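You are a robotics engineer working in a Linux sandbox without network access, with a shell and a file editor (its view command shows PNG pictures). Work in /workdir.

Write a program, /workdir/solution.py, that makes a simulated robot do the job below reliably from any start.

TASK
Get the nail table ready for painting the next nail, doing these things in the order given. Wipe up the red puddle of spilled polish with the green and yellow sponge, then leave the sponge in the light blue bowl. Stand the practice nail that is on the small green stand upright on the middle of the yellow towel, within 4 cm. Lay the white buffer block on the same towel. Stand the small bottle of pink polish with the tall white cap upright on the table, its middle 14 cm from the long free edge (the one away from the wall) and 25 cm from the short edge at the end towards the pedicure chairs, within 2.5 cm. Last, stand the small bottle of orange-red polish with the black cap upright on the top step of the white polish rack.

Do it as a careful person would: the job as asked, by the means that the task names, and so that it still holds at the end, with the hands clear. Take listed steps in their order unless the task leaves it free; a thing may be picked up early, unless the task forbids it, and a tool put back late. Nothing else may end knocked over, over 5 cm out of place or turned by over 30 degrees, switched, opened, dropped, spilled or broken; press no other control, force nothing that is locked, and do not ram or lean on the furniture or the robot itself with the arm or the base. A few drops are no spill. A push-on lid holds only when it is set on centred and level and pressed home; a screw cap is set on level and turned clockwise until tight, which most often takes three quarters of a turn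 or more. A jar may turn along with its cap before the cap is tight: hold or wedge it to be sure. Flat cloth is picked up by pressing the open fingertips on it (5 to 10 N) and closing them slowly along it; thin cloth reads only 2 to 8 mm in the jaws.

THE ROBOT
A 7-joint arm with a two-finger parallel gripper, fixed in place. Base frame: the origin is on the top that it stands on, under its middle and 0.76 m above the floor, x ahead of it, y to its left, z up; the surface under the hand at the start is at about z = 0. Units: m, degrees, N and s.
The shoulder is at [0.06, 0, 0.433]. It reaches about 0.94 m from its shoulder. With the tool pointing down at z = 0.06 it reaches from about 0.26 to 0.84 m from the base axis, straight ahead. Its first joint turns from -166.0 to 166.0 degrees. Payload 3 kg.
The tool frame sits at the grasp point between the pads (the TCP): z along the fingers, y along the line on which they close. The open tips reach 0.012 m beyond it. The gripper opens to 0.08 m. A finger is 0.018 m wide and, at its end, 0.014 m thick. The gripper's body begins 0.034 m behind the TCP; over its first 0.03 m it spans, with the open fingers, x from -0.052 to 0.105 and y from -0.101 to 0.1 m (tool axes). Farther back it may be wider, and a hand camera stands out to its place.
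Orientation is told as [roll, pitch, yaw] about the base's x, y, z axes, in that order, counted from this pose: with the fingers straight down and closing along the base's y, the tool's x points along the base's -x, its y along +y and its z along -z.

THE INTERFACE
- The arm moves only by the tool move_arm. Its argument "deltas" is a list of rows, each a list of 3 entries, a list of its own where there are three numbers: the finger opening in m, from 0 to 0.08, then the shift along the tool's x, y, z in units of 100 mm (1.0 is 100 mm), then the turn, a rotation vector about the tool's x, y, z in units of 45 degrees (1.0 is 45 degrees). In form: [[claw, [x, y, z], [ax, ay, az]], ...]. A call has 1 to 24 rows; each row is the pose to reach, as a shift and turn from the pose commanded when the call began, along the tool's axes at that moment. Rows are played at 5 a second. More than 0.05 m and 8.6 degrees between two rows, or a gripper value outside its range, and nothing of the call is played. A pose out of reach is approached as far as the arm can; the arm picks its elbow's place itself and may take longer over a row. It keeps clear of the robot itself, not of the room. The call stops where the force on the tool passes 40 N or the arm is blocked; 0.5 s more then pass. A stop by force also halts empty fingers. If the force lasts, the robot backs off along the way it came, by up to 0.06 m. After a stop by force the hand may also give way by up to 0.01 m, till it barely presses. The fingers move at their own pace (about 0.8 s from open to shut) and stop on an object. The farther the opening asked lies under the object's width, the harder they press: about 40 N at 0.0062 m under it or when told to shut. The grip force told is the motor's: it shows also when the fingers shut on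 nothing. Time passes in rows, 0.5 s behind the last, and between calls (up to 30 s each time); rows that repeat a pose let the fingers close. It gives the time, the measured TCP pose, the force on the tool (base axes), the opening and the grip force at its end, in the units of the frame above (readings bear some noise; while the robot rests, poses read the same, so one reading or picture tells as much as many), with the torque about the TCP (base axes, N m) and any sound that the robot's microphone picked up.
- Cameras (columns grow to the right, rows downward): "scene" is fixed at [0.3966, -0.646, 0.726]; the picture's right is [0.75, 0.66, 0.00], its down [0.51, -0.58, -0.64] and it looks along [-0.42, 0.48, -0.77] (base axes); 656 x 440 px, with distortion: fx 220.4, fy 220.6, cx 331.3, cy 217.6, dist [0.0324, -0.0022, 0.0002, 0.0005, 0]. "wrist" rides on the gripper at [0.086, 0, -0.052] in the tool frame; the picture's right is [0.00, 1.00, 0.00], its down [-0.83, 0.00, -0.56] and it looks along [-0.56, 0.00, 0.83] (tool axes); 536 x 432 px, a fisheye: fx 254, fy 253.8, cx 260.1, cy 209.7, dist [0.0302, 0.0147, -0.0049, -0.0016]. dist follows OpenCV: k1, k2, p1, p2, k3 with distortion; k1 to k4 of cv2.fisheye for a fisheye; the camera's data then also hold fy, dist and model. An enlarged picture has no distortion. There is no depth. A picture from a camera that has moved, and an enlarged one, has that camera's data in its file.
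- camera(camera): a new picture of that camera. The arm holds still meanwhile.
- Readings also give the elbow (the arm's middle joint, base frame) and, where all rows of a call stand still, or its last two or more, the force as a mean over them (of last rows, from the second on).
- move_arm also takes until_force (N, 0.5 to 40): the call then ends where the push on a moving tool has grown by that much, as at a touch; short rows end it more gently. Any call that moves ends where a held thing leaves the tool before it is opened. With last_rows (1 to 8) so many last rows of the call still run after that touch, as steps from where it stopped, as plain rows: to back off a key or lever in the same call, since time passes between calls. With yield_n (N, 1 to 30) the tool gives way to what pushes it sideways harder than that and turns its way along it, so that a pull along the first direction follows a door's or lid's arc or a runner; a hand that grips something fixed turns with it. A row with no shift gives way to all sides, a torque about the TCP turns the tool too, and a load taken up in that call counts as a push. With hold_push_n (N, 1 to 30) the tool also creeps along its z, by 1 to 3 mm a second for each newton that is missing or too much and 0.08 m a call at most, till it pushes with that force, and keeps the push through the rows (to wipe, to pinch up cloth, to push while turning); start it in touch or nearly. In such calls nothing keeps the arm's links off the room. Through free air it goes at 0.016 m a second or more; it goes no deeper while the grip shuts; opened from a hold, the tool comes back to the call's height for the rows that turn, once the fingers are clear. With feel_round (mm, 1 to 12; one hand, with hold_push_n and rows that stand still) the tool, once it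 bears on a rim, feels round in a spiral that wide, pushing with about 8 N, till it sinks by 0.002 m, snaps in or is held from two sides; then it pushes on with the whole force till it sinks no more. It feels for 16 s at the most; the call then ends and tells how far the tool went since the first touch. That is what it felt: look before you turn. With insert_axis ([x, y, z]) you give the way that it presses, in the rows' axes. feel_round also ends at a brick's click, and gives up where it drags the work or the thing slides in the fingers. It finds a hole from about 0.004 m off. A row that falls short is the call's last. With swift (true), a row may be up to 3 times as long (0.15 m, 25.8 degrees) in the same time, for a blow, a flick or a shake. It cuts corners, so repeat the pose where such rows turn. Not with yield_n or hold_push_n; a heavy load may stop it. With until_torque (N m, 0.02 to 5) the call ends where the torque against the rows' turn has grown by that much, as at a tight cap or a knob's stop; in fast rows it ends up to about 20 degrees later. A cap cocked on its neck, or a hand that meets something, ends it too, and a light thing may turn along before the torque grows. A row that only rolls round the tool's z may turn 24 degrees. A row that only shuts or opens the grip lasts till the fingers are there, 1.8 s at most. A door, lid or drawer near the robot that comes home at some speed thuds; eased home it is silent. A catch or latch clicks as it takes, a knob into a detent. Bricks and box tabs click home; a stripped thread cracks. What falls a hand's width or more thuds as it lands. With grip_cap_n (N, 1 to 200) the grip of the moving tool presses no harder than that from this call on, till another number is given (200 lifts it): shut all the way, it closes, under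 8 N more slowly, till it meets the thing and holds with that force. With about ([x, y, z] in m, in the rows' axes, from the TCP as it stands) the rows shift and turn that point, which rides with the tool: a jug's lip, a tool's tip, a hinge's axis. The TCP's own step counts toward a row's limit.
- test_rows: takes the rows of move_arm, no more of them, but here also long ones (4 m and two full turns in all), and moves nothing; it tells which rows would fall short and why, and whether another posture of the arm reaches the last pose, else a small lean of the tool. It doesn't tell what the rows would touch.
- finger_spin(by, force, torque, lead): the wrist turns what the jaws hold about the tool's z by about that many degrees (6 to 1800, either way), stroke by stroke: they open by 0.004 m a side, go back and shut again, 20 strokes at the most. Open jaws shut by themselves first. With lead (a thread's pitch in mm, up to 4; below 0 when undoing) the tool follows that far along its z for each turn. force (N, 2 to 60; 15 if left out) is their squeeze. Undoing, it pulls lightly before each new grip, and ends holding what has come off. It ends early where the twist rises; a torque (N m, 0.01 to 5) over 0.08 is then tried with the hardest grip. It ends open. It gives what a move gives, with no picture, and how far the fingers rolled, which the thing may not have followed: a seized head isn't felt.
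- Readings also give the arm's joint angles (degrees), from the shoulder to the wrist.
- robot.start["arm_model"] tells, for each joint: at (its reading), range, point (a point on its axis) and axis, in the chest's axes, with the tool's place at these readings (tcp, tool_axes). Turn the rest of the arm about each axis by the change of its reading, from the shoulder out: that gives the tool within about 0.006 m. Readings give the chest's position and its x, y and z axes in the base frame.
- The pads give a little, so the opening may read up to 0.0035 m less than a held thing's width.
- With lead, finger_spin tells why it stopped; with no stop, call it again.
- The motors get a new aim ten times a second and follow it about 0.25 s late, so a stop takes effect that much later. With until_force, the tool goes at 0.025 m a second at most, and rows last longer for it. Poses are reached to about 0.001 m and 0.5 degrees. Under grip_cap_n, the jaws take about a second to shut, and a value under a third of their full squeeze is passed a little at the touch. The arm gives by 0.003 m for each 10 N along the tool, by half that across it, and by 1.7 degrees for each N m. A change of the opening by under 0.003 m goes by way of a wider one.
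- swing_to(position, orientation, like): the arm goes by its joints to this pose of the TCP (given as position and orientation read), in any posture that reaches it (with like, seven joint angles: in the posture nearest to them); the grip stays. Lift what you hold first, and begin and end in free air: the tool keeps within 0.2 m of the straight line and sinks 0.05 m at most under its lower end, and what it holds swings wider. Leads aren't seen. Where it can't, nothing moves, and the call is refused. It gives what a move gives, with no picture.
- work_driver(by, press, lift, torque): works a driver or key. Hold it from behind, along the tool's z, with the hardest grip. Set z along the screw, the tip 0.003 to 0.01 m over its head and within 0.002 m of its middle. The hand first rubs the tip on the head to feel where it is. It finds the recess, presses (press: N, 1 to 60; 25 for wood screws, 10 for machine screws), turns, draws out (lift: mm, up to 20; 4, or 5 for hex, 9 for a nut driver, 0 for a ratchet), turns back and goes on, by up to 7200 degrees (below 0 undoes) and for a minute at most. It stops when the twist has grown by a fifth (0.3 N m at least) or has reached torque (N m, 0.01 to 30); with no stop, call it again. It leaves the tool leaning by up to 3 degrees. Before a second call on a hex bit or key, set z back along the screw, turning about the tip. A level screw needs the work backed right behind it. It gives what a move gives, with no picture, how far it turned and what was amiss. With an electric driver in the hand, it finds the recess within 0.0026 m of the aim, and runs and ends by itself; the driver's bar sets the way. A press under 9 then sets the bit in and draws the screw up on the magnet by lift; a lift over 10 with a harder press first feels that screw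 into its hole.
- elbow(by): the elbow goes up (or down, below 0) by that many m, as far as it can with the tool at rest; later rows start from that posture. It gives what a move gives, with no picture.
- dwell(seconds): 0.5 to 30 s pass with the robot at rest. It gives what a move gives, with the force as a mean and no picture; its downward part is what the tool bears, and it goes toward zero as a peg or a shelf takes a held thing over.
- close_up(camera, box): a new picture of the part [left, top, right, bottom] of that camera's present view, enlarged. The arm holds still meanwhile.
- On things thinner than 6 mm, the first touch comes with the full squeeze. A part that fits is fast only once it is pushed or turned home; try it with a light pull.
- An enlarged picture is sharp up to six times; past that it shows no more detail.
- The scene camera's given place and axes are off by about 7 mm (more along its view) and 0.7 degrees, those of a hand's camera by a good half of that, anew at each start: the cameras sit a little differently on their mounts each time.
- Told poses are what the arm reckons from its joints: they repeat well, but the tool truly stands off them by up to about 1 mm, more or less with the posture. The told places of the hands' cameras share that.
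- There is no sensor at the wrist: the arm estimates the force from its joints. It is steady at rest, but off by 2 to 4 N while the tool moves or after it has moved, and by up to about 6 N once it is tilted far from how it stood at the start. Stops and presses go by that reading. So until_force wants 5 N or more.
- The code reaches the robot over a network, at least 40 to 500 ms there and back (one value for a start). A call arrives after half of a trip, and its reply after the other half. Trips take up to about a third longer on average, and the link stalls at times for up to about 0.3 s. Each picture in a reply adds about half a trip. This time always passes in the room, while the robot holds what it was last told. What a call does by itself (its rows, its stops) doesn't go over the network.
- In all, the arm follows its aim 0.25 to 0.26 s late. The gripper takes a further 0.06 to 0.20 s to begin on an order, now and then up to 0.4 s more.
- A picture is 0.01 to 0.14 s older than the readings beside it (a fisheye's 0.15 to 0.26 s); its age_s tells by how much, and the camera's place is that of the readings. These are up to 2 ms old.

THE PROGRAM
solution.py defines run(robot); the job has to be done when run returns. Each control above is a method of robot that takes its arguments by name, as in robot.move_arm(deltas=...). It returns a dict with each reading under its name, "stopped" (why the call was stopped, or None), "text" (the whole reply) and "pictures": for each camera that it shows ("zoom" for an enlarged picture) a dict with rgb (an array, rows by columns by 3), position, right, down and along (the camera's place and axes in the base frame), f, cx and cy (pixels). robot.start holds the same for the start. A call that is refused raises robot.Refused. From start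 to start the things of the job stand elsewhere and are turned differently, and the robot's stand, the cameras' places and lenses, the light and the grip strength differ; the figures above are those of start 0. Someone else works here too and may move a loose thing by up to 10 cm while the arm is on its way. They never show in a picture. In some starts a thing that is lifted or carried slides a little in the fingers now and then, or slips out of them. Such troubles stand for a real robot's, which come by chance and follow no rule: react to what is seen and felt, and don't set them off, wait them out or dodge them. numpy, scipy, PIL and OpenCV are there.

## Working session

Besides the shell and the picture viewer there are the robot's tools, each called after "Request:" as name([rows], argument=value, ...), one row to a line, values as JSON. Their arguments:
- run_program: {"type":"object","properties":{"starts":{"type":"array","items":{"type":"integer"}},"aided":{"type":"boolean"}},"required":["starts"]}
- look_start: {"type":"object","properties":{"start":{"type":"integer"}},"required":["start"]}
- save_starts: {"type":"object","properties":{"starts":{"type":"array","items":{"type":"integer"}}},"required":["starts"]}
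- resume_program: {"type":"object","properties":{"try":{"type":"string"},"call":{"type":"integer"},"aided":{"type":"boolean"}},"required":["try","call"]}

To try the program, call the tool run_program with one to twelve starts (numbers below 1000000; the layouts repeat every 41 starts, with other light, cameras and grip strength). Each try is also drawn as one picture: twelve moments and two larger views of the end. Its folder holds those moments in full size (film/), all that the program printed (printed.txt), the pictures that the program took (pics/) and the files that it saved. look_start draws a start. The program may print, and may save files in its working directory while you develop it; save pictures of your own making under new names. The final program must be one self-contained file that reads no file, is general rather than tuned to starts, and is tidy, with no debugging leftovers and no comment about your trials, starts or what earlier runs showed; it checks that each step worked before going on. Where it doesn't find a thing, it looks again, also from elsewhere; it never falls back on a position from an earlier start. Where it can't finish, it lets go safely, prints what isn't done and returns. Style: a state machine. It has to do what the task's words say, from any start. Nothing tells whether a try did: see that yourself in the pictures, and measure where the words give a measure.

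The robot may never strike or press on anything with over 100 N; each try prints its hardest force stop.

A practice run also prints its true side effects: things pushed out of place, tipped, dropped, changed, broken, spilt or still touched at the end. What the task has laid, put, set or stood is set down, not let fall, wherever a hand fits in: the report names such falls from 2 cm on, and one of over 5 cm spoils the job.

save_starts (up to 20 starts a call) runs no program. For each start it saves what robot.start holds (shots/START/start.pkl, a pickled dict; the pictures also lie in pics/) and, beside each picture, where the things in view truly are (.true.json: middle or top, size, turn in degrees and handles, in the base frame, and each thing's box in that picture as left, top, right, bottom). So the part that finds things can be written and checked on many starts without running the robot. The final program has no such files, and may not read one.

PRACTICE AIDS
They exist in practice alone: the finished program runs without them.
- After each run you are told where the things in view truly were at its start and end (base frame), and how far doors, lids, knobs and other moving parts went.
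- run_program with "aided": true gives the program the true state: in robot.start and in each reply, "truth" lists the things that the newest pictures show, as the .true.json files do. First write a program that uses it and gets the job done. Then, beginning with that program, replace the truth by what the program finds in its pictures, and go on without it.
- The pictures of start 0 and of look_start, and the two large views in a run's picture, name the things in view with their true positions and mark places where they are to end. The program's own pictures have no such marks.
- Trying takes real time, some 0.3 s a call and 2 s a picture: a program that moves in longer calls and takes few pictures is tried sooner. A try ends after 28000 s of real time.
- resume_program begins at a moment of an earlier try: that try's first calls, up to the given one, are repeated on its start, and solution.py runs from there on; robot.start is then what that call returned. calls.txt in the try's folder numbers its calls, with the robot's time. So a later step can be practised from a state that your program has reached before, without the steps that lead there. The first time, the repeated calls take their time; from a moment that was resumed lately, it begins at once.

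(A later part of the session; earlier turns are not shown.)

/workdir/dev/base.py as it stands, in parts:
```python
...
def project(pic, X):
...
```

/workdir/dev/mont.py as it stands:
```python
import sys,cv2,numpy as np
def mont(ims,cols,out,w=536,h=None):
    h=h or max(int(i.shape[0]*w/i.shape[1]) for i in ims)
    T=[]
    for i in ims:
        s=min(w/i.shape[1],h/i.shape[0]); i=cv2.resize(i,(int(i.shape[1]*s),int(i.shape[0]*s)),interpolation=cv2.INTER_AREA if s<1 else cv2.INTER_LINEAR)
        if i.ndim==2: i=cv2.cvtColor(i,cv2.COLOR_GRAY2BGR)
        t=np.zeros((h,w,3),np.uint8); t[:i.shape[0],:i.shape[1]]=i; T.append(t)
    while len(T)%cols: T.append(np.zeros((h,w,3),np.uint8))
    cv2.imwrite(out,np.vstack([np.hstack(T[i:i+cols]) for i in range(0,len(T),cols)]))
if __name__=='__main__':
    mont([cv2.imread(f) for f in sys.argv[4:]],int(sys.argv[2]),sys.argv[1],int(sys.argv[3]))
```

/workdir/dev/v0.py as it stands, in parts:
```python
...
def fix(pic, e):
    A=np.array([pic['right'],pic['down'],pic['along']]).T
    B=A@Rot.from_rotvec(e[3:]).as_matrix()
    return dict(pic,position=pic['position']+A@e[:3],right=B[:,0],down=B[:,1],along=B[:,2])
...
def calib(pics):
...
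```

Request:
run_program(starts=[3,4,9,14,16,17,20,35], aided=true)

```text
start 3: the program ran to its end; ended at 28 s after 20 calls; force stops 0; side effects: sponge was laid on the spill, not wiped over it; picture: runs/009_start3/film.png
truly, at the start (base frame, m): sponge middle [0.276, -0.231, 0.016]; soak bowl middle [0.021, -0.35, 0.028], turned 112.0 degrees; practice nail on the green stand middle [0.433, 0.023, 0.013], turned 149.0 degrees; yellow hand towel middle [0.756, 0.35, 0.003], its own corners [[0.541, 0.353, 0.003], [0.737, 0.15, 0.003], [0.951, 0.342, 0.003], [0.755, 0.546, 0.003]], 100% lying open; white buffer block middle [0.351, 0.203, 0.013], turned -43.0 degrees; pink polish middle [0.354, 0.071, 0.025], turned -135.0 degrees; nail table top [0.339, -0.021, 0.0], turned -45.0 degrees; coral polish middle [0.346, -0.021, 0.025], turned -115.0 degrees; top step of the polish rack top [0.513, -0.315, 0.061], turned -45.0 degrees; pink polish brush cap middle [0.354, 0.071, 0.042], turned -135.0 degrees; nail lamp key middle [0.608, 0.099, 0.099], slid to -0.0 (shut 0.0, open 0.002); coral polish brush cap middle [0.346, -0.021, 0.042], turned -115.0 degrees; nail lamp middle [0.636, 0.071, 0.049], turned -45.0 degrees; practice nail on the gold stand middle [0.23, -0.032, 0.013], turned -45.0 degrees
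truly, at the end (base frame, m): sponge middle [0.276, -0.231, 0.016]; soak bowl middle [0.021, -0.35, 0.028], turned 112.0 degrees; practice nail on the green stand middle [0.433, 0.023, 0.013], turned 149.0 degrees; yellow hand towel middle [0.756, 0.35, 0.003], its own corners [[0.541, 0.353, 0.003], [0.737, 0.15, 0.003], [0.951, 0.342, 0.003], [0.755, 0.546, 0.003]], 100% lying open; white buffer block middle [0.351, 0.203, 0.013], turned -43.0 degrees; pink polish middle [0.354, 0.071, 0.025], turned -135.0 degrees; nail table top [0.339, -0.021, 0.0], turned -45.0 degrees; coral polish middle [0.346, -0.021, 0.025], turned -115.0 degrees; top step of the polish rack top [0.513, -0.315, 0.061], turned -45.0 degrees; pink polish brush cap middle [0.354, 0.071, 0.042], turned -135.0 degrees; coral polish brush cap middle [0.346, -0.021, 0.042], turned -115.0 degrees; nail lamp key middle [0.608, 0.099, 0.099], slid to -0.0 (shut 0.0, open 0.002); practice nail on the gold stand middle [0.23, -0.032, 0.013], turned -45.0 degrees; nail lamp middle [0.636, 0.071, 0.049], turned -45.0 degrees; practice nail on the grey stand middle [0.185, -0.093, 0.013], turned -45.0 degrees
truly, parts that move: nail lamp key slides from 0 (shut) to 2 (open) mm: -0 at the start, -0 to -0 on the way, -0 at the end; sanitiser spray trigger turns from 0 (shut) to 20 (open) degrees: -0 at the start, -0 to -0 on the way, -0 at the end

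start 4: the program ran to its end; ended at 30 s after 20 calls; force stops 0; side effects: sponge was laid on the spill, not wiped over it; picture: runs/009_start4/film.png
truly, at the start (base frame, m): sponge middle [0.403, -0.159, 0.016]; soak bowl middle [0.081, -0.28, 0.028], turned 9.0 degrees; practice nail on the green stand middle [0.281, 0.148, 0.013], turned 70.0 degrees; yellow hand towel middle [0.287, 0.582, 0.003], its own corners [[0.133, 0.432, 0.003], [0.415, 0.427, 0.003], [0.431, 0.714, 0.003], [0.148, 0.72, 0.003]], 100% lying open; white buffer block middle [0.374, 0.064, 0.013], turned -171.0 degrees; pink polish middle [0.2, 0.1, 0.025], turned -90.0 degrees; nail table top [0.255, 0.025, 0.0], turned 0.0 degrees; coral polish middle [0.26, 0.03, 0.025], turned -70.0 degrees; top step of the polish rack top [0.585, -0.06, 0.061], turned 0.0 degrees; nail lamp key middle [0.36, 0.3, 0.099], slid to -0.0 (shut 0.0, open 0.002); nail lamp middle [0.4, 0.3, 0.049], turned 0.0 degrees; nail lamp plug middle [0.624, 0.47, 0.2], turned -90.0 degrees; massage lotion pump middle [0.561, 0.54, 0.156], slid to -0.0 (shut 0.0, open 0.013); nail lamp cord middle [0.584, 0.407, 0.036]; massage lotion bottle middle [0.575, 0.54, 0.061], turned -90.0 degrees; pink polish brush cap middle [0.2, 0.1, 0.042], turned -90.0 degrees
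truly, at the end (base frame, m): sponge middle [0.403, -0.159, 0.016]; soak bowl middle [0.081, -0.28, 0.028], turned 9.0 degrees; practice nail on the green stand middle [0.281, 0.148, 0.013], turned 70.0 degrees; yellow hand towel middle [0.287, 0.582, 0.003], its own corners [[0.133, 0.432, 0.003], [0.415, 0.427, 0.003], [0.431, 0.714, 0.003], [0.148, 0.72, 0.003]], 100% lying open; white buffer block middle [0.374, 0.064, 0.013], turned -171.0 degrees; pink polish middle [0.2, 0.1, 0.025], turned -90.0 degrees; nail table top [0.255, 0.025, 0.0], turned 0.0 degrees; coral polish middle [0.26, 0.03, 0.025], turned -70.0 degrees; top step of the polish rack top [0.585, -0.06, 0.061], turned 0.0 degrees; coral polish brush cap middle [0.26, 0.03, 0.042], turned -70.0 degrees; black polish brush cap middle [0.523, 0.07, 0.054], turned -88.0 degrees; white polish brush cap middle [0.523, 0.005, 0.054], turned -84.0 degrees; pink polish brush cap middle [0.2, 0.1, 0.042], turned -90.0 degrees; black polish middle [0.523, 0.07, 0.037], turned -88.0 degrees; mint polish brush cap middle [0.523, -0.06, 0.054], turned -101.0 degrees; taupe polish brush cap middle [0.587, -0.02, 0.104], turned -95.0 degrees
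truly, parts that move: nail lamp key slides from 0 (shut) to 2 (open) mm: -0 at the start, -0 to -0 on the way, -0 at the end; massage lotion pump slides from 0 (shut) to 13 (open) mm: -0 at the start, -0 to -0 on the way, -0 at the end; sanitiser spray trigger turns from 0 (shut) to 20 (open) degrees: -0 at the start, -0 to -0 on the way, -0 at the end

start 9: the program ran to its end; ended at 28 s after 20 calls; force stops 0; side effects: sponge was laid on the spill, not wiped over it; picture: runs/009_start9/film.png
truly, at the start (base frame, m): sponge middle [0.391, -0.05, 0.016]; soak bowl middle [0.23, -0.297, 0.028], turned 6.0 degrees; practice nail on the green stand middle [0.337, 0.292, 0.013], turned -129.0 degrees; yellow hand towel middle [0.287, 0.732, 0.003], its own corners [[0.133, 0.582, 0.003], [0.415, 0.577, 0.003], [0.431, 0.864, 0.003], [0.148, 0.87, 0.003]], 100% lying open; white buffer block middle [0.427, 0.294, 0.013], turned -30.0 degrees; pink polish middle [0.2, 0.25, 0.025], turned -90.0 degrees; nail table top [0.255, 0.175, 0.0], turned 0.0 degrees; coral polish middle [0.26, 0.18, 0.025], turned -70.0 degrees; top step of the polish rack top [0.585, 0.09, 0.061], turned 0.0 degrees; teal polish brush cap middle [0.587, 0.075, 0.104], turned -94.0 degrees; taupe polish brush cap middle [0.587, 0.13, 0.104], turned -95.0 degrees; yellow polish brush cap middle [0.587, 0.02, 0.104], turned -80.0 degrees; mint polish brush cap middle [0.523, 0.09, 0.054], turned -101.0 degrees; lilac polish brush cap middle [0.587, -0.035, 0.104], turned -100.0 degrees; navy polish brush cap middle [0.523, 0.025, 0.054], turned -82.0 degrees; white polish brush cap middle [0.523, 0.155, 0.054], turned -84.0 degrees
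truly, at the end (base frame, m): sponge middle [0.391, -0.05, 0.016]; soak bowl middle [0.23, -0.297, 0.028], turned 6.0 degrees; practice nail on the green stand middle [0.337, 0.292, 0.013], turned -129.0 degrees; yellow hand towel middle [0.287, 0.732, 0.003], its own corners [[0.133, 0.582, 0.003], [0.415, 0.577, 0.003], [0.431, 0.864, 0.003], [0.148, 0.87, 0.003]], 100% lying open; white buffer block middle [0.427, 0.294, 0.013], turned -30.0 degrees; pink polish middle [0.2, 0.25, 0.025], turned -90.0 degrees; nail table top [0.255, 0.175, 0.0], turned 0.0 degrees; coral polish middle [0.26, 0.18, 0.025], turned -70.0 degrees; top step of the polish rack top [0.585, 0.09, 0.061], turned 0.0 degrees; black polish brush cap middle [0.523, 0.22, 0.054], turned -88.0 degrees; nail lamp key middle [0.36, 0.45, 0.099], slid to -0.0 (shut 0.0, open 0.002); white polish brush cap middle [0.523, 0.155, 0.054], turned -84.0 degrees; black polish middle [0.523, 0.22, 0.037], turned -88.0 degrees; nail lamp middle [0.4, 0.45, 0.049], turned 0.0 degrees; taupe polish brush cap middle [0.587, 0.13, 0.104], turned -95.0 degrees; white polish middle [0.523, 0.155, 0.037], turned -84.0 degrees
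truly, parts that move: nail lamp key slides from 0 (shut) to 2 (open) mm: -0 at the start, -0 to -0 on the way, -0 at the end; sanitiser spray trigger turns from 0 (shut) to 20 (open) degrees: -0 at the start, -0 to -0 on the way, -0 at the end

start 14: the program ran to its end; ended at 31 s after 20 calls; force stops 0; side effects: sponge was laid on the spill, not wiped over it; picture: runs/009_start14/film.png
truly, at the start (base frame, m): sponge middle [0.095, -0.262, 0.016]; soak bowl middle [0.258, -0.544, 0.028], turned -6.0 degrees; practice nail on the green stand middle [0.436, -0.051, 0.013], turned -96.0 degrees; yellow hand towel middle [0.287, 0.482, 0.003], its own corners [[0.133, 0.332, 0.003], [0.415, 0.327, 0.003], [0.431, 0.614, 0.003], [0.148, 0.62, 0.003]], 100% lying open; white buffer block middle [0.277, 0.06, 0.013], turned 7.0 degrees; pink polish middle [0.2, 0.0, 0.025], turned -90.0 degrees; nail table top [0.255, -0.075, 0.0], turned 0.0 degrees; coral polish middle [0.26, -0.07, 0.025], turned -70.0 degrees; top step of the polish rack top [0.585, -0.16, 0.061], turned 0.0 degrees; massage lotion pump middle [0.561, 0.44, 0.156], slid to -0.0 (shut 0.0, open 0.013); nail lamp key middle [0.36, 0.2, 0.099], slid to -0.0 (shut 0.0, open 0.002); nail lamp plug middle [0.624, 0.37, 0.2], turned -90.0 degrees; nail lamp middle [0.4, 0.2, 0.049], turned 0.0 degrees; massage lotion bottle middle [0.575, 0.44, 0.061], turned -90.0 degrees; lotion cup middle [0.46, 0.6, 0.025], turned 0.0 degrees; nail lamp cord middle [0.584, 0.307, 0.036]
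truly, at the end (base frame, m): sponge middle [0.095, -0.262, 0.016]; soak bowl middle [0.258, -0.544, 0.028], turned -6.0 degrees; practice nail on the green stand middle [0.436, -0.051, 0.013], turned -96.0 degrees; yellow hand towel middle [0.287, 0.482, 0.003], its own corners [[0.133, 0.332, 0.003], [0.415, 0.327, 0.003], [0.431, 0.614, 0.003], [0.148, 0.62, 0.003]], 100% lying open; white buffer block middle [0.277, 0.06, 0.013], turned 7.0 degrees; pink polish middle [0.2, 0.0, 0.025], turned -90.0 degrees; nail table top [0.255, -0.075, 0.0], turned 0.0 degrees; coral polish middle [0.26, -0.07, 0.025], turned -70.0 degrees; top step of the polish rack top [0.585, -0.16, 0.061], turned 0.0 degrees; nail lamp key middle [0.36, 0.2, 0.099], slid to -0.0 (shut 0.0, open 0.002); pink polish brush cap middle [0.2, 0.0, 0.042], turned -90.0 degrees; coral polish brush cap middle [0.26, -0.07, 0.042], turned -70.0 degrees; nail lamp middle [0.4, 0.2, 0.049], turned 0.0 degrees; black polish brush cap middle [0.523, -0.03, 0.054], turned -88.0 degrees; black polish middle [0.523, -0.03, 0.037], turned -88.0 degrees; white polish brush cap middle [0.523, -0.095, 0.054], turned -84.0 degrees
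truly, parts that move: massage lotion pump slides from 0 (shut) to 13 (open) mm: -0 at the start, -0 to -0 on the way, -0 at the end; nail lamp key slides from 0 (shut) to 2 (open) mm: -0 at the start, -0 to -0 on the way, -0 at the end; sanitiser spray trigger turns from 0 (shut) to 20 (open) degrees: -0 at the start, -0 to -0 on the way, -0 at the end

start 16: the program ran to its end; ended at 33 s after 20 calls; force stops 0; side effects: sponge was laid on the spill, not wiped over it; picture: runs/009_start16/film.png
truly, at the start (base frame, m): sponge middle [0.299, -0.18, 0.016]; soak bowl middle [0.191, -0.327, 0.028], turned -179.0 degrees; practice nail on the green stand middle [0.327, 0.131, 0.013], turned -15.0 degrees; yellow hand towel middle [0.287, 0.582, 0.003], its own corners [[0.133, 0.432, 0.003], [0.415, 0.427, 0.003], [0.431, 0.714, 0.003], [0.148, 0.72, 0.003]], 100% lying open; white buffer block middle [-0.021, 0.24, 0.013], turned 156.0 degrees; pink polish middle [0.2, 0.1, 0.025], turned -90.0 degrees; nail table top [0.255, 0.025, 0.0], turned 0.0 degrees; coral polish middle [0.26, 0.03, 0.025], turned -70.0 degrees; top step of the polish rack top [0.562, 0.008, 0.061], turned 16.0 degrees; taupe polish brush cap middle [0.553, 0.047, 0.104], turned -79.0 degrees; teal polish brush cap middle [0.568, -0.005, 0.104], turned -78.0 degrees; yellow polish brush cap middle [0.583, -0.058, 0.104], turned -63.0 degrees; taupe polish middle [0.553, 0.047, 0.087], turned -79.0 degrees; teal polish middle [0.568, -0.005, 0.087], turned -78.0 degrees; mint polish brush cap middle [0.502, -0.009, 0.054], turned -85.0 degrees; yellow polish middle [0.583, -0.058, 0.087], turned -63.0 degrees
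truly, at the end (base frame, m): sponge middle [0.299, -0.18, 0.016]; soak bowl middle [0.191, -0.327, 0.028], turned -179.0 degrees; practice nail on the green stand middle [0.327, 0.131, 0.013], turned -15.0 degrees; yellow hand towel middle [0.287, 0.582, 0.003], its own corners [[0.133, 0.432, 0.003], [0.415, 0.427, 0.003], [0.431, 0.714, 0.003], [0.148, 0.72, 0.003]], 100% lying open; white buffer block middle [-0.021, 0.24, 0.013], turned 156.0 degrees; pink polish middle [0.2, 0.1, 0.025], turned -90.0 degrees; nail table top [0.255, 0.025, 0.0], turned 0.0 degrees; coral polish middle [0.26, 0.03, 0.025], turned -70.0 degrees; top step of the polish rack top [0.562, 0.008, 0.061], turned 16.0 degrees; pink polish brush cap middle [0.2, 0.1, 0.042], turned -90.0 degrees; coral polish brush cap middle [0.26, 0.03, 0.042], turned -70.0 degrees; nail lamp key middle [0.36, 0.3, 0.099], slid to -0.0 (shut 0.0, open 0.002); practice nail on the gold stand middle [0.185, -0.06, 0.013], turned 0.0 degrees
truly, parts that move: nail lamp key slides from 0 (shut) to 2 (open) mm: -0 at the start, -0 to -0 on the way, -0 at the end; sanitiser spray trigger turns from 0 (shut) to 20 (open) degrees: -0 at the start, -0 to -0 on the way, -0 at the end

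start 17: the program ran to its end; ended at 32 s after 20 calls; force stops 0; side effects: sponge was laid on the spill, not wiped over it; picture: runs/009_start17/film.png
truly, at the start (base frame, m): sponge middle [0.412, 0.067, 0.016]; soak bowl middle [0.26, -0.192, 0.028], turned 15.0 degrees; practice nail on the green stand middle [0.291, 0.38, 0.013], turned -16.0 degrees; yellow hand towel middle [0.287, 0.832, 0.003], its own corners [[0.133, 0.682, 0.003], [0.415, 0.677, 0.003], [0.431, 0.964, 0.003], [0.148, 0.97, 0.003]], 100% lying open; white buffer block middle [0.02, 0.506, 0.013], turned -72.0 degrees; pink polish middle [0.2, 0.35, 0.025], turned -90.0 degrees; nail table top [0.255, 0.275, 0.0], turned 0.0 degrees; coral polish middle [0.26, 0.28, 0.025], turned -70.0 degrees; top step of the polish rack top [0.585, 0.19, 0.061], turned 0.0 degrees; yellow polish brush cap middle [0.587, 0.12, 0.104], turned -80.0 degrees; teal polish brush cap middle [0.587, 0.175, 0.104], turned -94.0 degrees; lilac polish brush cap middle [0.587, 0.065, 0.104], turned -100.0 degrees; navy polish brush cap middle [0.523, 0.125, 0.054], turned -82.0 degrees; taupe polish brush cap middle [0.587, 0.23, 0.104], turned -95.0 degrees; mint polish brush cap middle [0.523, 0.19, 0.054], turned -101.0 degrees; plum polish brush cap middle [0.523, 0.06, 0.054], turned -90.0 degrees
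truly, at the end (base frame, m): sponge middle [0.412, 0.067, 0.016]; soak bowl middle [0.26, -0.192, 0.028], turned 15.0 degrees; practice nail on the green stand middle [0.291, 0.38, 0.013], turned -16.0 degrees; yellow hand towel middle [0.287, 0.832, 0.003], its own corners [[0.133, 0.682, 0.003], [0.415, 0.677, 0.003], [0.431, 0.964, 0.003], [0.148, 0.97, 0.003]], 100% lying open; white buffer block middle [0.02, 0.506, 0.013], turned -72.0 degrees; pink polish middle [0.2, 0.35, 0.025], turned -90.0 degrees; nail table top [0.255, 0.275, 0.0], turned 0.0 degrees; coral polish middle [0.26, 0.28, 0.025], turned -70.0 degrees; top step of the polish rack top [0.585, 0.19, 0.061], turned 0.0 degrees; pink polish brush cap middle [0.2, 0.35, 0.042], turned -90.0 degrees; nail lamp key middle [0.36, 0.55, 0.099], slid to -0.0 (shut 0.0, open 0.002); coral polish brush cap middle [0.26, 0.28, 0.042], turned -70.0 degrees; practice nail on the gold stand middle [0.185, 0.19, 0.013], turned 0.0 degrees; nail lamp middle [0.4, 0.55, 0.049], turned 0.0 degrees
truly, parts that move: sanitiser spray trigger turns from 0 (shut) to 20 (open) degrees: -0 at the start, -0 to -0 on the way, -0 at the end; nail lamp key slides from 0 (shut) to 2 (open) mm: -0 at the start, -0 to -0 on the way, -0 at the end

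start 20: the program ran to its end; ended at 29 s after 20 calls; force stops 0; side effects: sponge was laid on the spill, not wiped over it; picture: runs/009_start20/film.png
truly, at the start (base frame, m): sponge middle [0.24, -0.131, 0.016]; soak bowl middle [-0.001, -0.285, 0.028], turned -111.0 degrees; practice nail on the green stand middle [0.46, 0.098, 0.013], turned -45.0 degrees; yellow hand towel middle [0.756, 0.421, 0.003], its own corners [[0.541, 0.424, 0.003], [0.737, 0.221, 0.003], [0.951, 0.413, 0.003], [0.755, 0.617, 0.003]], 100% lying open; white buffer block middle [0.577, 0.277, 0.013], turned 50.0 degrees; pink polish middle [0.353, 0.142, 0.025], turned -135.0 degrees; nail table top [0.339, 0.05, 0.0], turned -45.0 degrees; coral polish middle [0.346, 0.05, 0.025], turned -115.0 degrees; top step of the polish rack top [0.502, -0.225, 0.061], turned -48.0 degrees; teal polish brush cap middle [0.492, -0.237, 0.104], turned -142.0 degrees; taupe polish brush cap middle [0.533, -0.2, 0.104], turned -143.0 degrees; yellow polish brush cap middle [0.451, -0.273, 0.104], turned -127.0 degrees; mint polish brush cap middle [0.46, -0.179, 0.054], turned -149.0 degrees; lilac polish brush cap middle [0.411, -0.31, 0.104], turned -147.0 degrees; teal polish middle [0.492, -0.237, 0.087], turned -142.0 degrees; taupe polish middle [0.533, -0.2, 0.087], turned -143.0 degrees
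truly, at the end (base frame, m): sponge middle [0.24, -0.131, 0.016]; soak bowl middle [-0.001, -0.285, 0.028], turned -111.0 degrees; practice nail on the green stand middle [0.46, 0.098, 0.013], turned -45.0 degrees; yellow hand towel middle [0.756, 0.421, 0.003], its own corners [[0.541, 0.424, 0.003], [0.737, 0.221, 0.003], [0.951, 0.413, 0.003], [0.755, 0.617, 0.003]], 100% lying open; white buffer block middle [0.577, 0.277, 0.013], turned 50.0 degrees; pink polish middle [0.353, 0.142, 0.025], turned -135.0 degrees; nail table top [0.339, 0.05, 0.0], turned -45.0 degrees; coral polish middle [0.346, 0.05, 0.025], turned -115.0 degrees; top step of the polish rack top [0.502, -0.225, 0.061], turned -48.0 degrees; nail lamp key middle [0.608, 0.17, 0.099], slid to -0.0 (shut 0.0, open 0.002); nail lamp middle [0.636, 0.142, 0.049], turned -45.0 degrees; pink polish brush cap middle [0.353, 0.142, 0.042], turned -135.0 degrees; massage lotion pump middle [0.92, 0.197, 0.156], slid to -0.0 (shut 0.0, open 0.013); coral polish brush cap middle [0.346, 0.05, 0.042], turned -115.0 degrees; nail lamp plug middle [0.915, 0.104, 0.2], turned -135.0 degrees; nail lamp cord middle [0.842, 0.087, 0.036]
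truly, parts that move: sanitiser spray trigger turns from 0 (shut) to 20 (open) degrees: -0 at the start, -0 to -0 on the way, -0 at the end; nail lamp key slides from 0 (shut) to 2 (open) mm: -0 at the start, -0 to -0 on the way, -0 at the end; massage lotion pump slides from 0 (shut) to 13 (open) mm: -0 at the start, -0 to -0 on the way, -0 at the end

start 35: the program ran to its end; ended at 33 s after 20 calls; force stops 0; side effects: sponge was laid on the spill, not wiped over it; picture: runs/009_start35/film.png
truly, at the start (base frame, m): sponge middle [0.096, -0.352, 0.016]; soak bowl middle [0.108, -0.496, 0.028], turned -89.0 degrees; practice nail on the green stand middle [0.342, -0.064, 0.013], turned -79.0 degrees; yellow hand towel middle [0.287, 0.382, 0.003], its own corners [[0.133, 0.232, 0.003], [0.415, 0.227, 0.003], [0.431, 0.514, 0.003], [0.148, 0.52, 0.003]], 100% lying open; white buffer block middle [0.411, -0.077, 0.013], turned -104.0 degrees; pink polish middle [0.2, -0.1, 0.025], turned -90.0 degrees; nail table top [0.255, -0.175, 0.0], turned 0.0 degrees; coral polish middle [0.26, -0.17, 0.025], turned -70.0 degrees; top step of the polish rack top [0.58, -0.229, 0.061], turned 0.0 degrees; taupe polish brush cap middle [0.582, -0.189, 0.104], turned -95.0 degrees; black polish brush cap middle [0.519, -0.099, 0.054], turned -88.0 degrees; white polish brush cap middle [0.518, -0.164, 0.054], turned -84.0 degrees; teal polish brush cap middle [0.582, -0.244, 0.104], turned -95.0 degrees; taupe polish middle [0.582, -0.189, 0.087], turned -95.0 degrees; mint polish brush cap middle [0.518, -0.229, 0.054], turned -101.0 degrees; black polish middle [0.519, -0.099, 0.037], turned -88.0 degrees
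truly, at the end (base frame, m): sponge middle [0.096, -0.352, 0.016]; soak bowl middle [0.108, -0.496, 0.028], turned -89.0 degrees; practice nail on the green stand middle [0.342, -0.064, 0.013], turned -79.0 degrees; yellow hand towel middle [0.287, 0.382, 0.003], its own corners [[0.133, 0.232, 0.003], [0.415, 0.227, 0.003], [0.431, 0.514, 0.003], [0.148, 0.52, 0.003]], 100% lying open; white buffer block middle [0.411, -0.077, 0.013], turned -104.0 degrees; pink polish middle [0.2, -0.1, 0.025], turned -90.0 degrees; nail table top [0.255, -0.175, 0.0], turned 0.0 degrees; coral polish middle [0.26, -0.17, 0.025], turned -70.0 degrees; top step of the polish rack top [0.58, -0.229, 0.061], turned 0.0 degrees; black polish brush cap middle [0.519, -0.099, 0.054], turned -88.0 degrees; white polish brush cap middle [0.518, -0.164, 0.054], turned -84.0 degrees; nail lamp key middle [0.36, 0.1, 0.099], slid to -0.0 (shut 0.0, open 0.002); black polish middle [0.519, -0.099, 0.037], turned -88.0 degrees; taupe polish brush cap middle [0.582, -0.189, 0.104], turned -95.0 degrees; white polish middle [0.518, -0.164, 0.037], turned -84.0 degrees; mint polish brush cap middle [0.518, -0.229, 0.054], turned -101.0 degrees
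truly, parts that move: nail lamp key slides from 0 (shut) to 2 (open) mm: -0 at the start, -0 to -0 on the way, -0 at the end; sanitiser spray trigger turns from 0 (shut) to 20 (open) degrees: -0 at the start, -0 to -0 on the way, -0 at the end; massage lotion pump slides from 0 (shut) to 13 (open) mm: -0 at the start, -0 to -0 on the way, -0 at the end
```

```bash
cd /workdir; ls runs; cut -c1-170 runs/*_start16/log.txt; grep -L buf runs/*/log.txt; grep -v None runs/0{09,1*}_*/log.txt | cut -c1-250
```

```text
002_start1
005_start0
006_start0
007_start0
008_start0
009_start14
009_start16
009_start17
009_start20
009_start3
009_start35
009_start4
009_start9
s65 6 4.0 [ 65. -35.  -0. 151.   0.  86.  -0.] [0.] [64.4, -35.5, 0.7, 151.4, 0.0, 86.0, -0.3] None
s5 13 7.0 [  5. -35.   0. 151.   0.  86.   0.] [0.] [4.9, -35.3, -0.1, 151.3, 0.1, 86.1, -0.4] None
s-55 20 10.0 [-55. -35.   0. 151.   0.  86.   0.] [0.] [-56.1, -35.1, 0.9, 151.1, 0.3, 86.2, -0.6] None
e3 29 14.3 [ -38.  -22.    0.  158.    0.   44. -128.] [0.] [-35.8, -22.1, -2.7, 158.3, -1.7, 43.9, -127.0] None
e2 36 16.8 [   0.  -28.    0.  166.    0.   41. -180.] [0.] [0.4, -27.4, -0.5, 166.2, -0.4, 41.6, -179.8] None
e1 46 21.9 [ 72. -26.   0. 148.  -4.  69. -16.] [0.] [69.7, -25.9, 2.1, 147.8, -3.2, 69.5, -17.2] None
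e4 53 25.4 [ 36. -15.   0. 155.   0.  40.  76.] [0.] [33.9, -15.0, 1.8, 155.2, 1.0, 40.0, 74.8] None
e5 59 28.4 [  4.  -5.   0. 154.   1.  39.   4.] [0.] [6.4, -4.8, -2.1, 154.0, 0.8, 38.9, 3.7] None
buf 69 32.8 [109. -12.  -0. 162.  -0.  54.  -0.] [0.] [105.1, -11.7, 3.8, 162.3, 0.9, 54.1, -0.6] None
runs/007_start0/log.txtgrep: runs/01*_*/log.txt: No such file or directory
```

```bash
cd /workdir; cat > dev/data.py <<'E'
import pickle,glob,numpy as np
SS=[3,4,9,14,16,17,20,35]
def load(s):
    L=pickle.load(open(f'runs/009_start{s}/log.pkl','rb'))
    start=L[0][2]; T={t['name']:t for t in start['truth']}
    P={t:list(d['pictures'].values())[0] for t,st,d in L[1:]}
    return start,T,P,{t:st for t,st,d in L[1:]}
E
cat > dev/c1.py <<'E'
import sys; sys.path.insert(0,'dev')
from v0 import *
from data import *
from mont import mont
ims=[]
for s,tag in ((16,'s65'),(3,'e1'),(35,'e2'),(9,'e4')):
    start,T,P,S=load(s); p=P[tag]
    rgb=cv2.GaussianBlur(p['rgb'].astype(np.float32),(0,0),0.8); l=np.log(rgb+4)
    a=l[...,0]-l[...,1]; b=(l[...,0]+l[...,1])/2-l[...,2]; v=l.mean(2)
    m=(v>np.log(100))&(b>0.08)&(b<0.45)&(abs(a)<0.12)
    a0,b0,v0=[np.median(x[m]) for x in (a,b,v)]; print(s,a0,b0,np.exp(v0))
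    ims+=[p['rgb'][...,::-1],cv2.applyColorMap(np.clip((a-a0)*1280+128,0,255).astype(np.uint8),cv2.COLORMAP_JET),cv2.applyColorMap(np.clip((b-b0)*640+128,0,255).astype(np.uint8),cv2.COLORMAP_JET)]
mont(ims,3,'dev/m.png',480)
E
python3 dev/c1.py
```

```text
16 0.034808636 0.15698814 121.37401
3 0.045469284 0.16062593 173.83588
35 0.04702282 0.1541431 139.78072
9 0.0032794476 0.13124514 129.72688
```

View /workdir/dev/m.png

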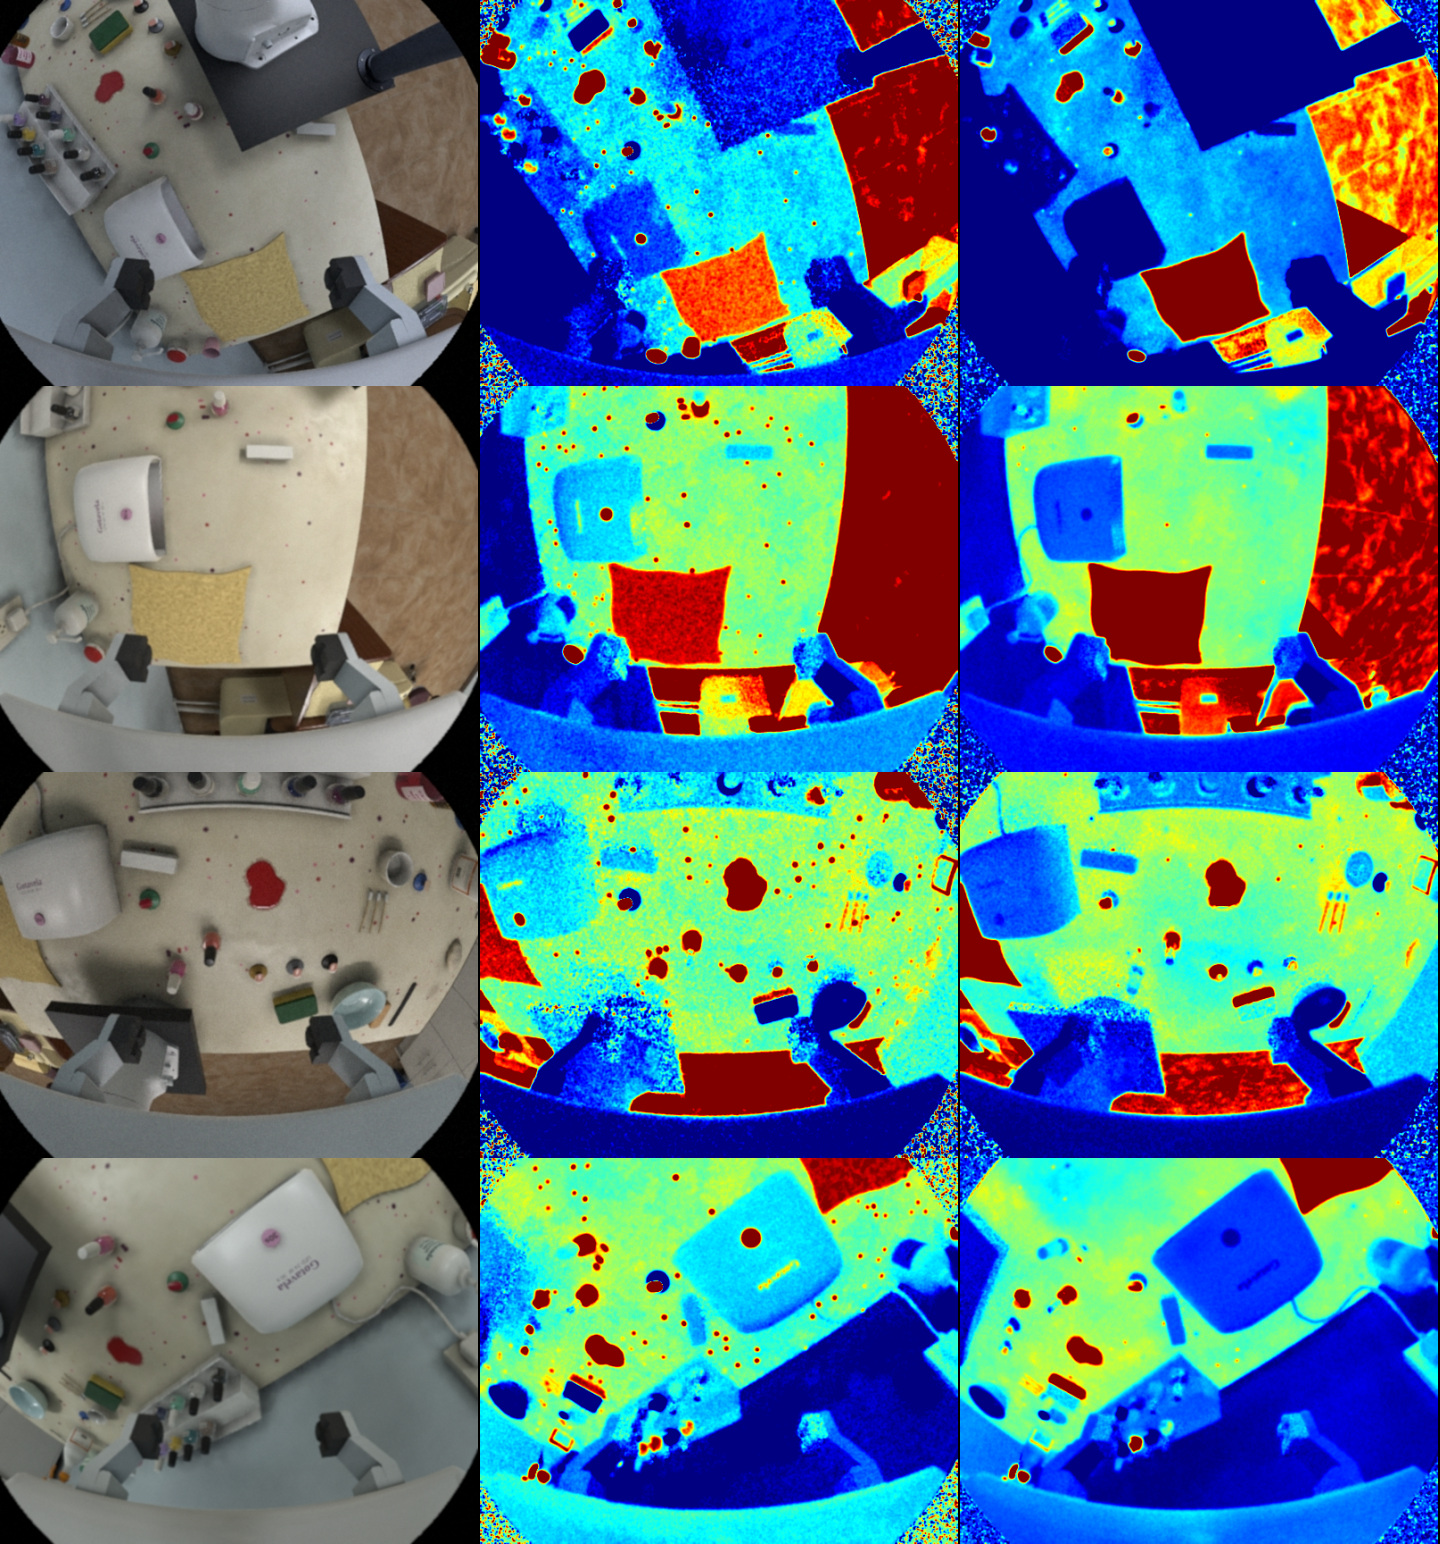

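```bash
cd /workdir; cat > dev/c2.py <<'E'
import sys,json; sys.path.insert(0,'dev')
from v0 import *
from data import *
import collections
def feats(p):
    l=np.log(cv2.GaussianBlur(p['rgb'].astype(np.float32),(0,0),0.8)+4)
    return np.dstack([l[...,0]-l[...,1],(l[...,0]+l[...,1])/2-l[...,2],l.mean(2)])
rng=np.random.default_rng(0)
S=collections.defaultdict(list)
def samp(F,p,X):
    u=project(p,X).round().astype(int); ok=(u[:,0]>20)&(u[:,0]<516)&(u[:,1]>2)&(u[:,1]<265)&(np.hypot(u[:,0]-260,u[:,1]-210)<255)
    return F[u[ok,1],u[ok,0]]
def do(p,T,e,tag):
    p=fix(p,e); F=feats(p); tab=T['nail table']; Rz=Rot.from_euler('z',tab['yaw'],degrees=True).as_matrix()
    W=lambda u,v,z: np.array(tab['top'])+np.c_[u-0.375,0.725-v,z+0*u]@Rz.T
    t=samp(F,p,W(rng.uniform(0.02,0.73,3000),rng.uniform(0.02,1.4,3000),0))
    h,ea,eb=np.histogram2d(t[:,0],t[:,1],[np.arange(-.2,.25,.01),np.arange(0,.5,.01)]); h=cv2.GaussianBlur(h,(0,0),1.5); i,j=np.unravel_index(h.argmax(),h.shape)
    m=(abs(t[:,0]-ea[i])<.03)&(abs(t[:,1]-eb[j])<.04); ref=np.median(t[m],0); F=F-ref
    def add(n,X):
        s=samp(F,p,X)
        if len(s)==len(X): S[n].append(np.median(s,0))
    C=lambda n: np.array(T[n].get('centre',T[n].get('top')))
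    ring=lambda c,r,z: np.c_[c[0]+r*np.cos(np.arange(12)*.52),c[1]+r*np.sin(np.arange(12)*.52),np.full(12,z)]
    for n,k,r,z in (('sponge','sponge',.015,.032),('bowl','soak bowl',.04,.04),('stand','practice nail on the green stand',.014,.005),('nail','practice nail on the green stand',.002,.025),('towel','yellow hand towel',.06,.005),('buffer','white buffer block',.005,.024),('pink','pink polish',.007,.014),('coral','coral polish',.007,.014),('wcap','pink polish',.002,.065),('bcap','coral polish',.002,.065)):
        if k in T:
            if n in('pink','coral'):
                d=p['position']-C(k)
                if np.hypot(*d[:2])<0.5*d[2]: continue
            add(n,ring(C(k),r,z))
    add('puddle',ring(W(np.array([.48]),np.array([.81]),0)[0],.008,0)); add('key',ring(W(np.array([.48]),np.array([.45]),0)[0],.005,.1));add('lamp',ring(W(np.array([.54]),np.array([.45]),0)[0],.04,.095))
    add('wall',ring(W(np.array([.76]),np.array([.58]),0)[0],.002,.08)); add('floor',ring(W(np.array([-.08]),np.array([.4]),0)[0],.03,0))
    r=T['top step of the polish rack']; y=np.radians(r['yaw']); add('rack',ring(np.array(r['top'])+.11*np.array([-np.sin(y),np.cos(y),0]),.01,.061))
    return ref
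for s in SS:
    start,T,P,_=load(s); e=calib([P[t] for t in P if t!='rackzoom']) if 0 else np.zeros(6)
    R=np.array([do(P[t],T,e,t) for t in P if t!='rackzoom']); print(s,'a',(R[:,0]*100).round().astype(int),'b',(R[:,1]*100).round().astype(int),'v',np.exp(R[:,2]).astype(int))
for s in list(range(43))+[44]:
    d=pickle.load(open(f'shots/{s}/start.pkl','rb')); T={t['name']:t for c in('scene','wrist') for t in json.load(open(f'shots/{s}/pics/000_{c}.true.json'))['things']}
    do(d['pictures']['wrist'],T,np.zeros(6),'')
np.set_printoptions(precision=2,suppress=True,linewidth=200)
for n,v in S.items():
    v=np.array(v); print(f'{n:7s}',len(v),*[k+str(np.percentile(v[:,i],[2,10,50,90,98])) for i,k in enumerate('abv')])
E
python3 dev/c2.py
```

```text
3 a [4 4 4 4 4 4 4 4 4] b [17 16 16 16 15 16 17 17 16] v [138 143 158 134 149 176 134 135 139]
4 a [3 3 3 3 3 3 3 3 3] b [14 14 14 14 13 14 14 15 14] v [131 122 126 125 144 115 113 113 121]
9 a [0 0 0 0 0 0 0 0 0] b [13 12 13 13 12 12 13 13 12] v [130 144 139 119 135 153 117 122 135]
14 a [4 4 4 4 4 4 4 4 4] b [19 18 18 18 17 19 18 19 18] v [134 131 146 152 152 111 130 130 147]
16 a [0 0 0 0 0 0 0 0 1] b [7 6 6 6 5 7 7 7 8] v [129 133 145 139 145 129 125 126 115]
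17 a [5 5 5 5 5 5 5 5 5] b [18 17 18 18 16 17 18 18 17] v [141 156 136 123 149 161 130 145 159]
20 a [6 6 6 6 5 6 6 6 6] b [27 27 27 27 26 27 27 27 26] v [145 159 160 146 169 193 153 156 203]
35 a [5 5 5 5 5 5 5 5 5] b [16 16 16 16 15 17 16 17 16] v [132 139 153 152 143 119 138 136 133]
sponge  61 a[-0.64 -0.63 -0.57 -0.41 -0.38] b[-0.06 -0.05 -0.02 -0.    0.02] v[-1.43 -1.39 -1.16 -0.99 -0.95]
stand   94 a[-0.44 -0.4  -0.24 -0.04 -0.  ] b[-0.11 -0.09 -0.03  0.    0.02] v[-1.07 -0.91 -0.76 -0.56 -0.47]
nail    94 a[0.18 0.37 0.93 1.21 1.29] b[0.06 0.1  0.22 0.28 0.31] v[-1.33 -1.2  -1.05 -0.53 -0.35]
buffer  65 a[-0.04 -0.04 -0.04 -0.03 -0.02] b[-0.13 -0.12 -0.11 -0.1  -0.1 ] v[-0.15 -0.05  0.12  0.29  0.34]
coral   48 a[0.33 0.43 0.57 0.63 0.64] b[0.15 0.22 0.34 0.42 0.42] v[-0.76 -0.68 -0.6  -0.52 -0.46]
wcap    67 a[-0.04 -0.03 -0.02 -0.01 -0.01] b[-0.11 -0.11 -0.09 -0.06 -0.04] v[-0.39 -0.26  0.02  0.22  0.29]
bcap    62 a[-0.08 -0.04 -0.01  0.02  0.03] b[-0.17 -0.14 -0.06 -0.    0.04] v[-1.8  -1.63 -1.45 -1.11 -0.43]
puddle  88 a[0.8  0.88 1.25 1.45 1.52] b[0.24 0.27 0.5  0.56 0.59] v[-1.29 -1.25 -1.14 -0.86 -0.8 ]
key     60 a[0.02 0.1  0.2  0.23 0.24] b[-0.19 -0.18 -0.16 -0.14 -0.13] v[-0.5  -0.34 -0.15  0.    0.13]
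bowl    21 a[-0.19 -0.18 -0.17 -0.16 -0.16] b[-0.22 -0.22 -0.21 -0.2  -0.2 ] v[-0.13 -0.12 -0.01  0.06  0.14]
floor   15 a[-0.05  0.04  0.16  0.17  0.17] b[-0.24 -0.03  0.21  0.23  0.24] v[-0.85 -0.68 -0.34 -0.24 -0.21]
pink    39 a[0.07 0.28 0.45 0.51 0.54] b[-0.14 -0.09 -0.07 -0.05 -0.04] v[-1.   -0.79 -0.41 -0.25 -0.14]
lamp    39 a[-0.04 -0.04 -0.03 -0.03 -0.03] b[-0.14 -0.13 -0.13 -0.12 -0.12] v[-0.04  0.    0.15  0.27  0.3 ]
wall    32 a[-0.11 -0.1  -0.1  -0.09 -0.09] b[-0.2  -0.19 -0.19 -0.18 -0.17] v[-0.27 -0.2   0.03  0.07  0.1 ]
rack    45 a[-0.04 -0.04 -0.04 -0.03 -0.03] b[-0.13 -0.12 -0.12 -0.11 -0.1 ] v[-0.2  -0.12  0.08  0.16  0.18]
towel   17 a[0.08 0.08 0.09 0.1  0.1 ] b[0.3  0.31 0.33 0.35 0.36] v[-0.23 -0.17 -0.07  0.01  0.07]
```

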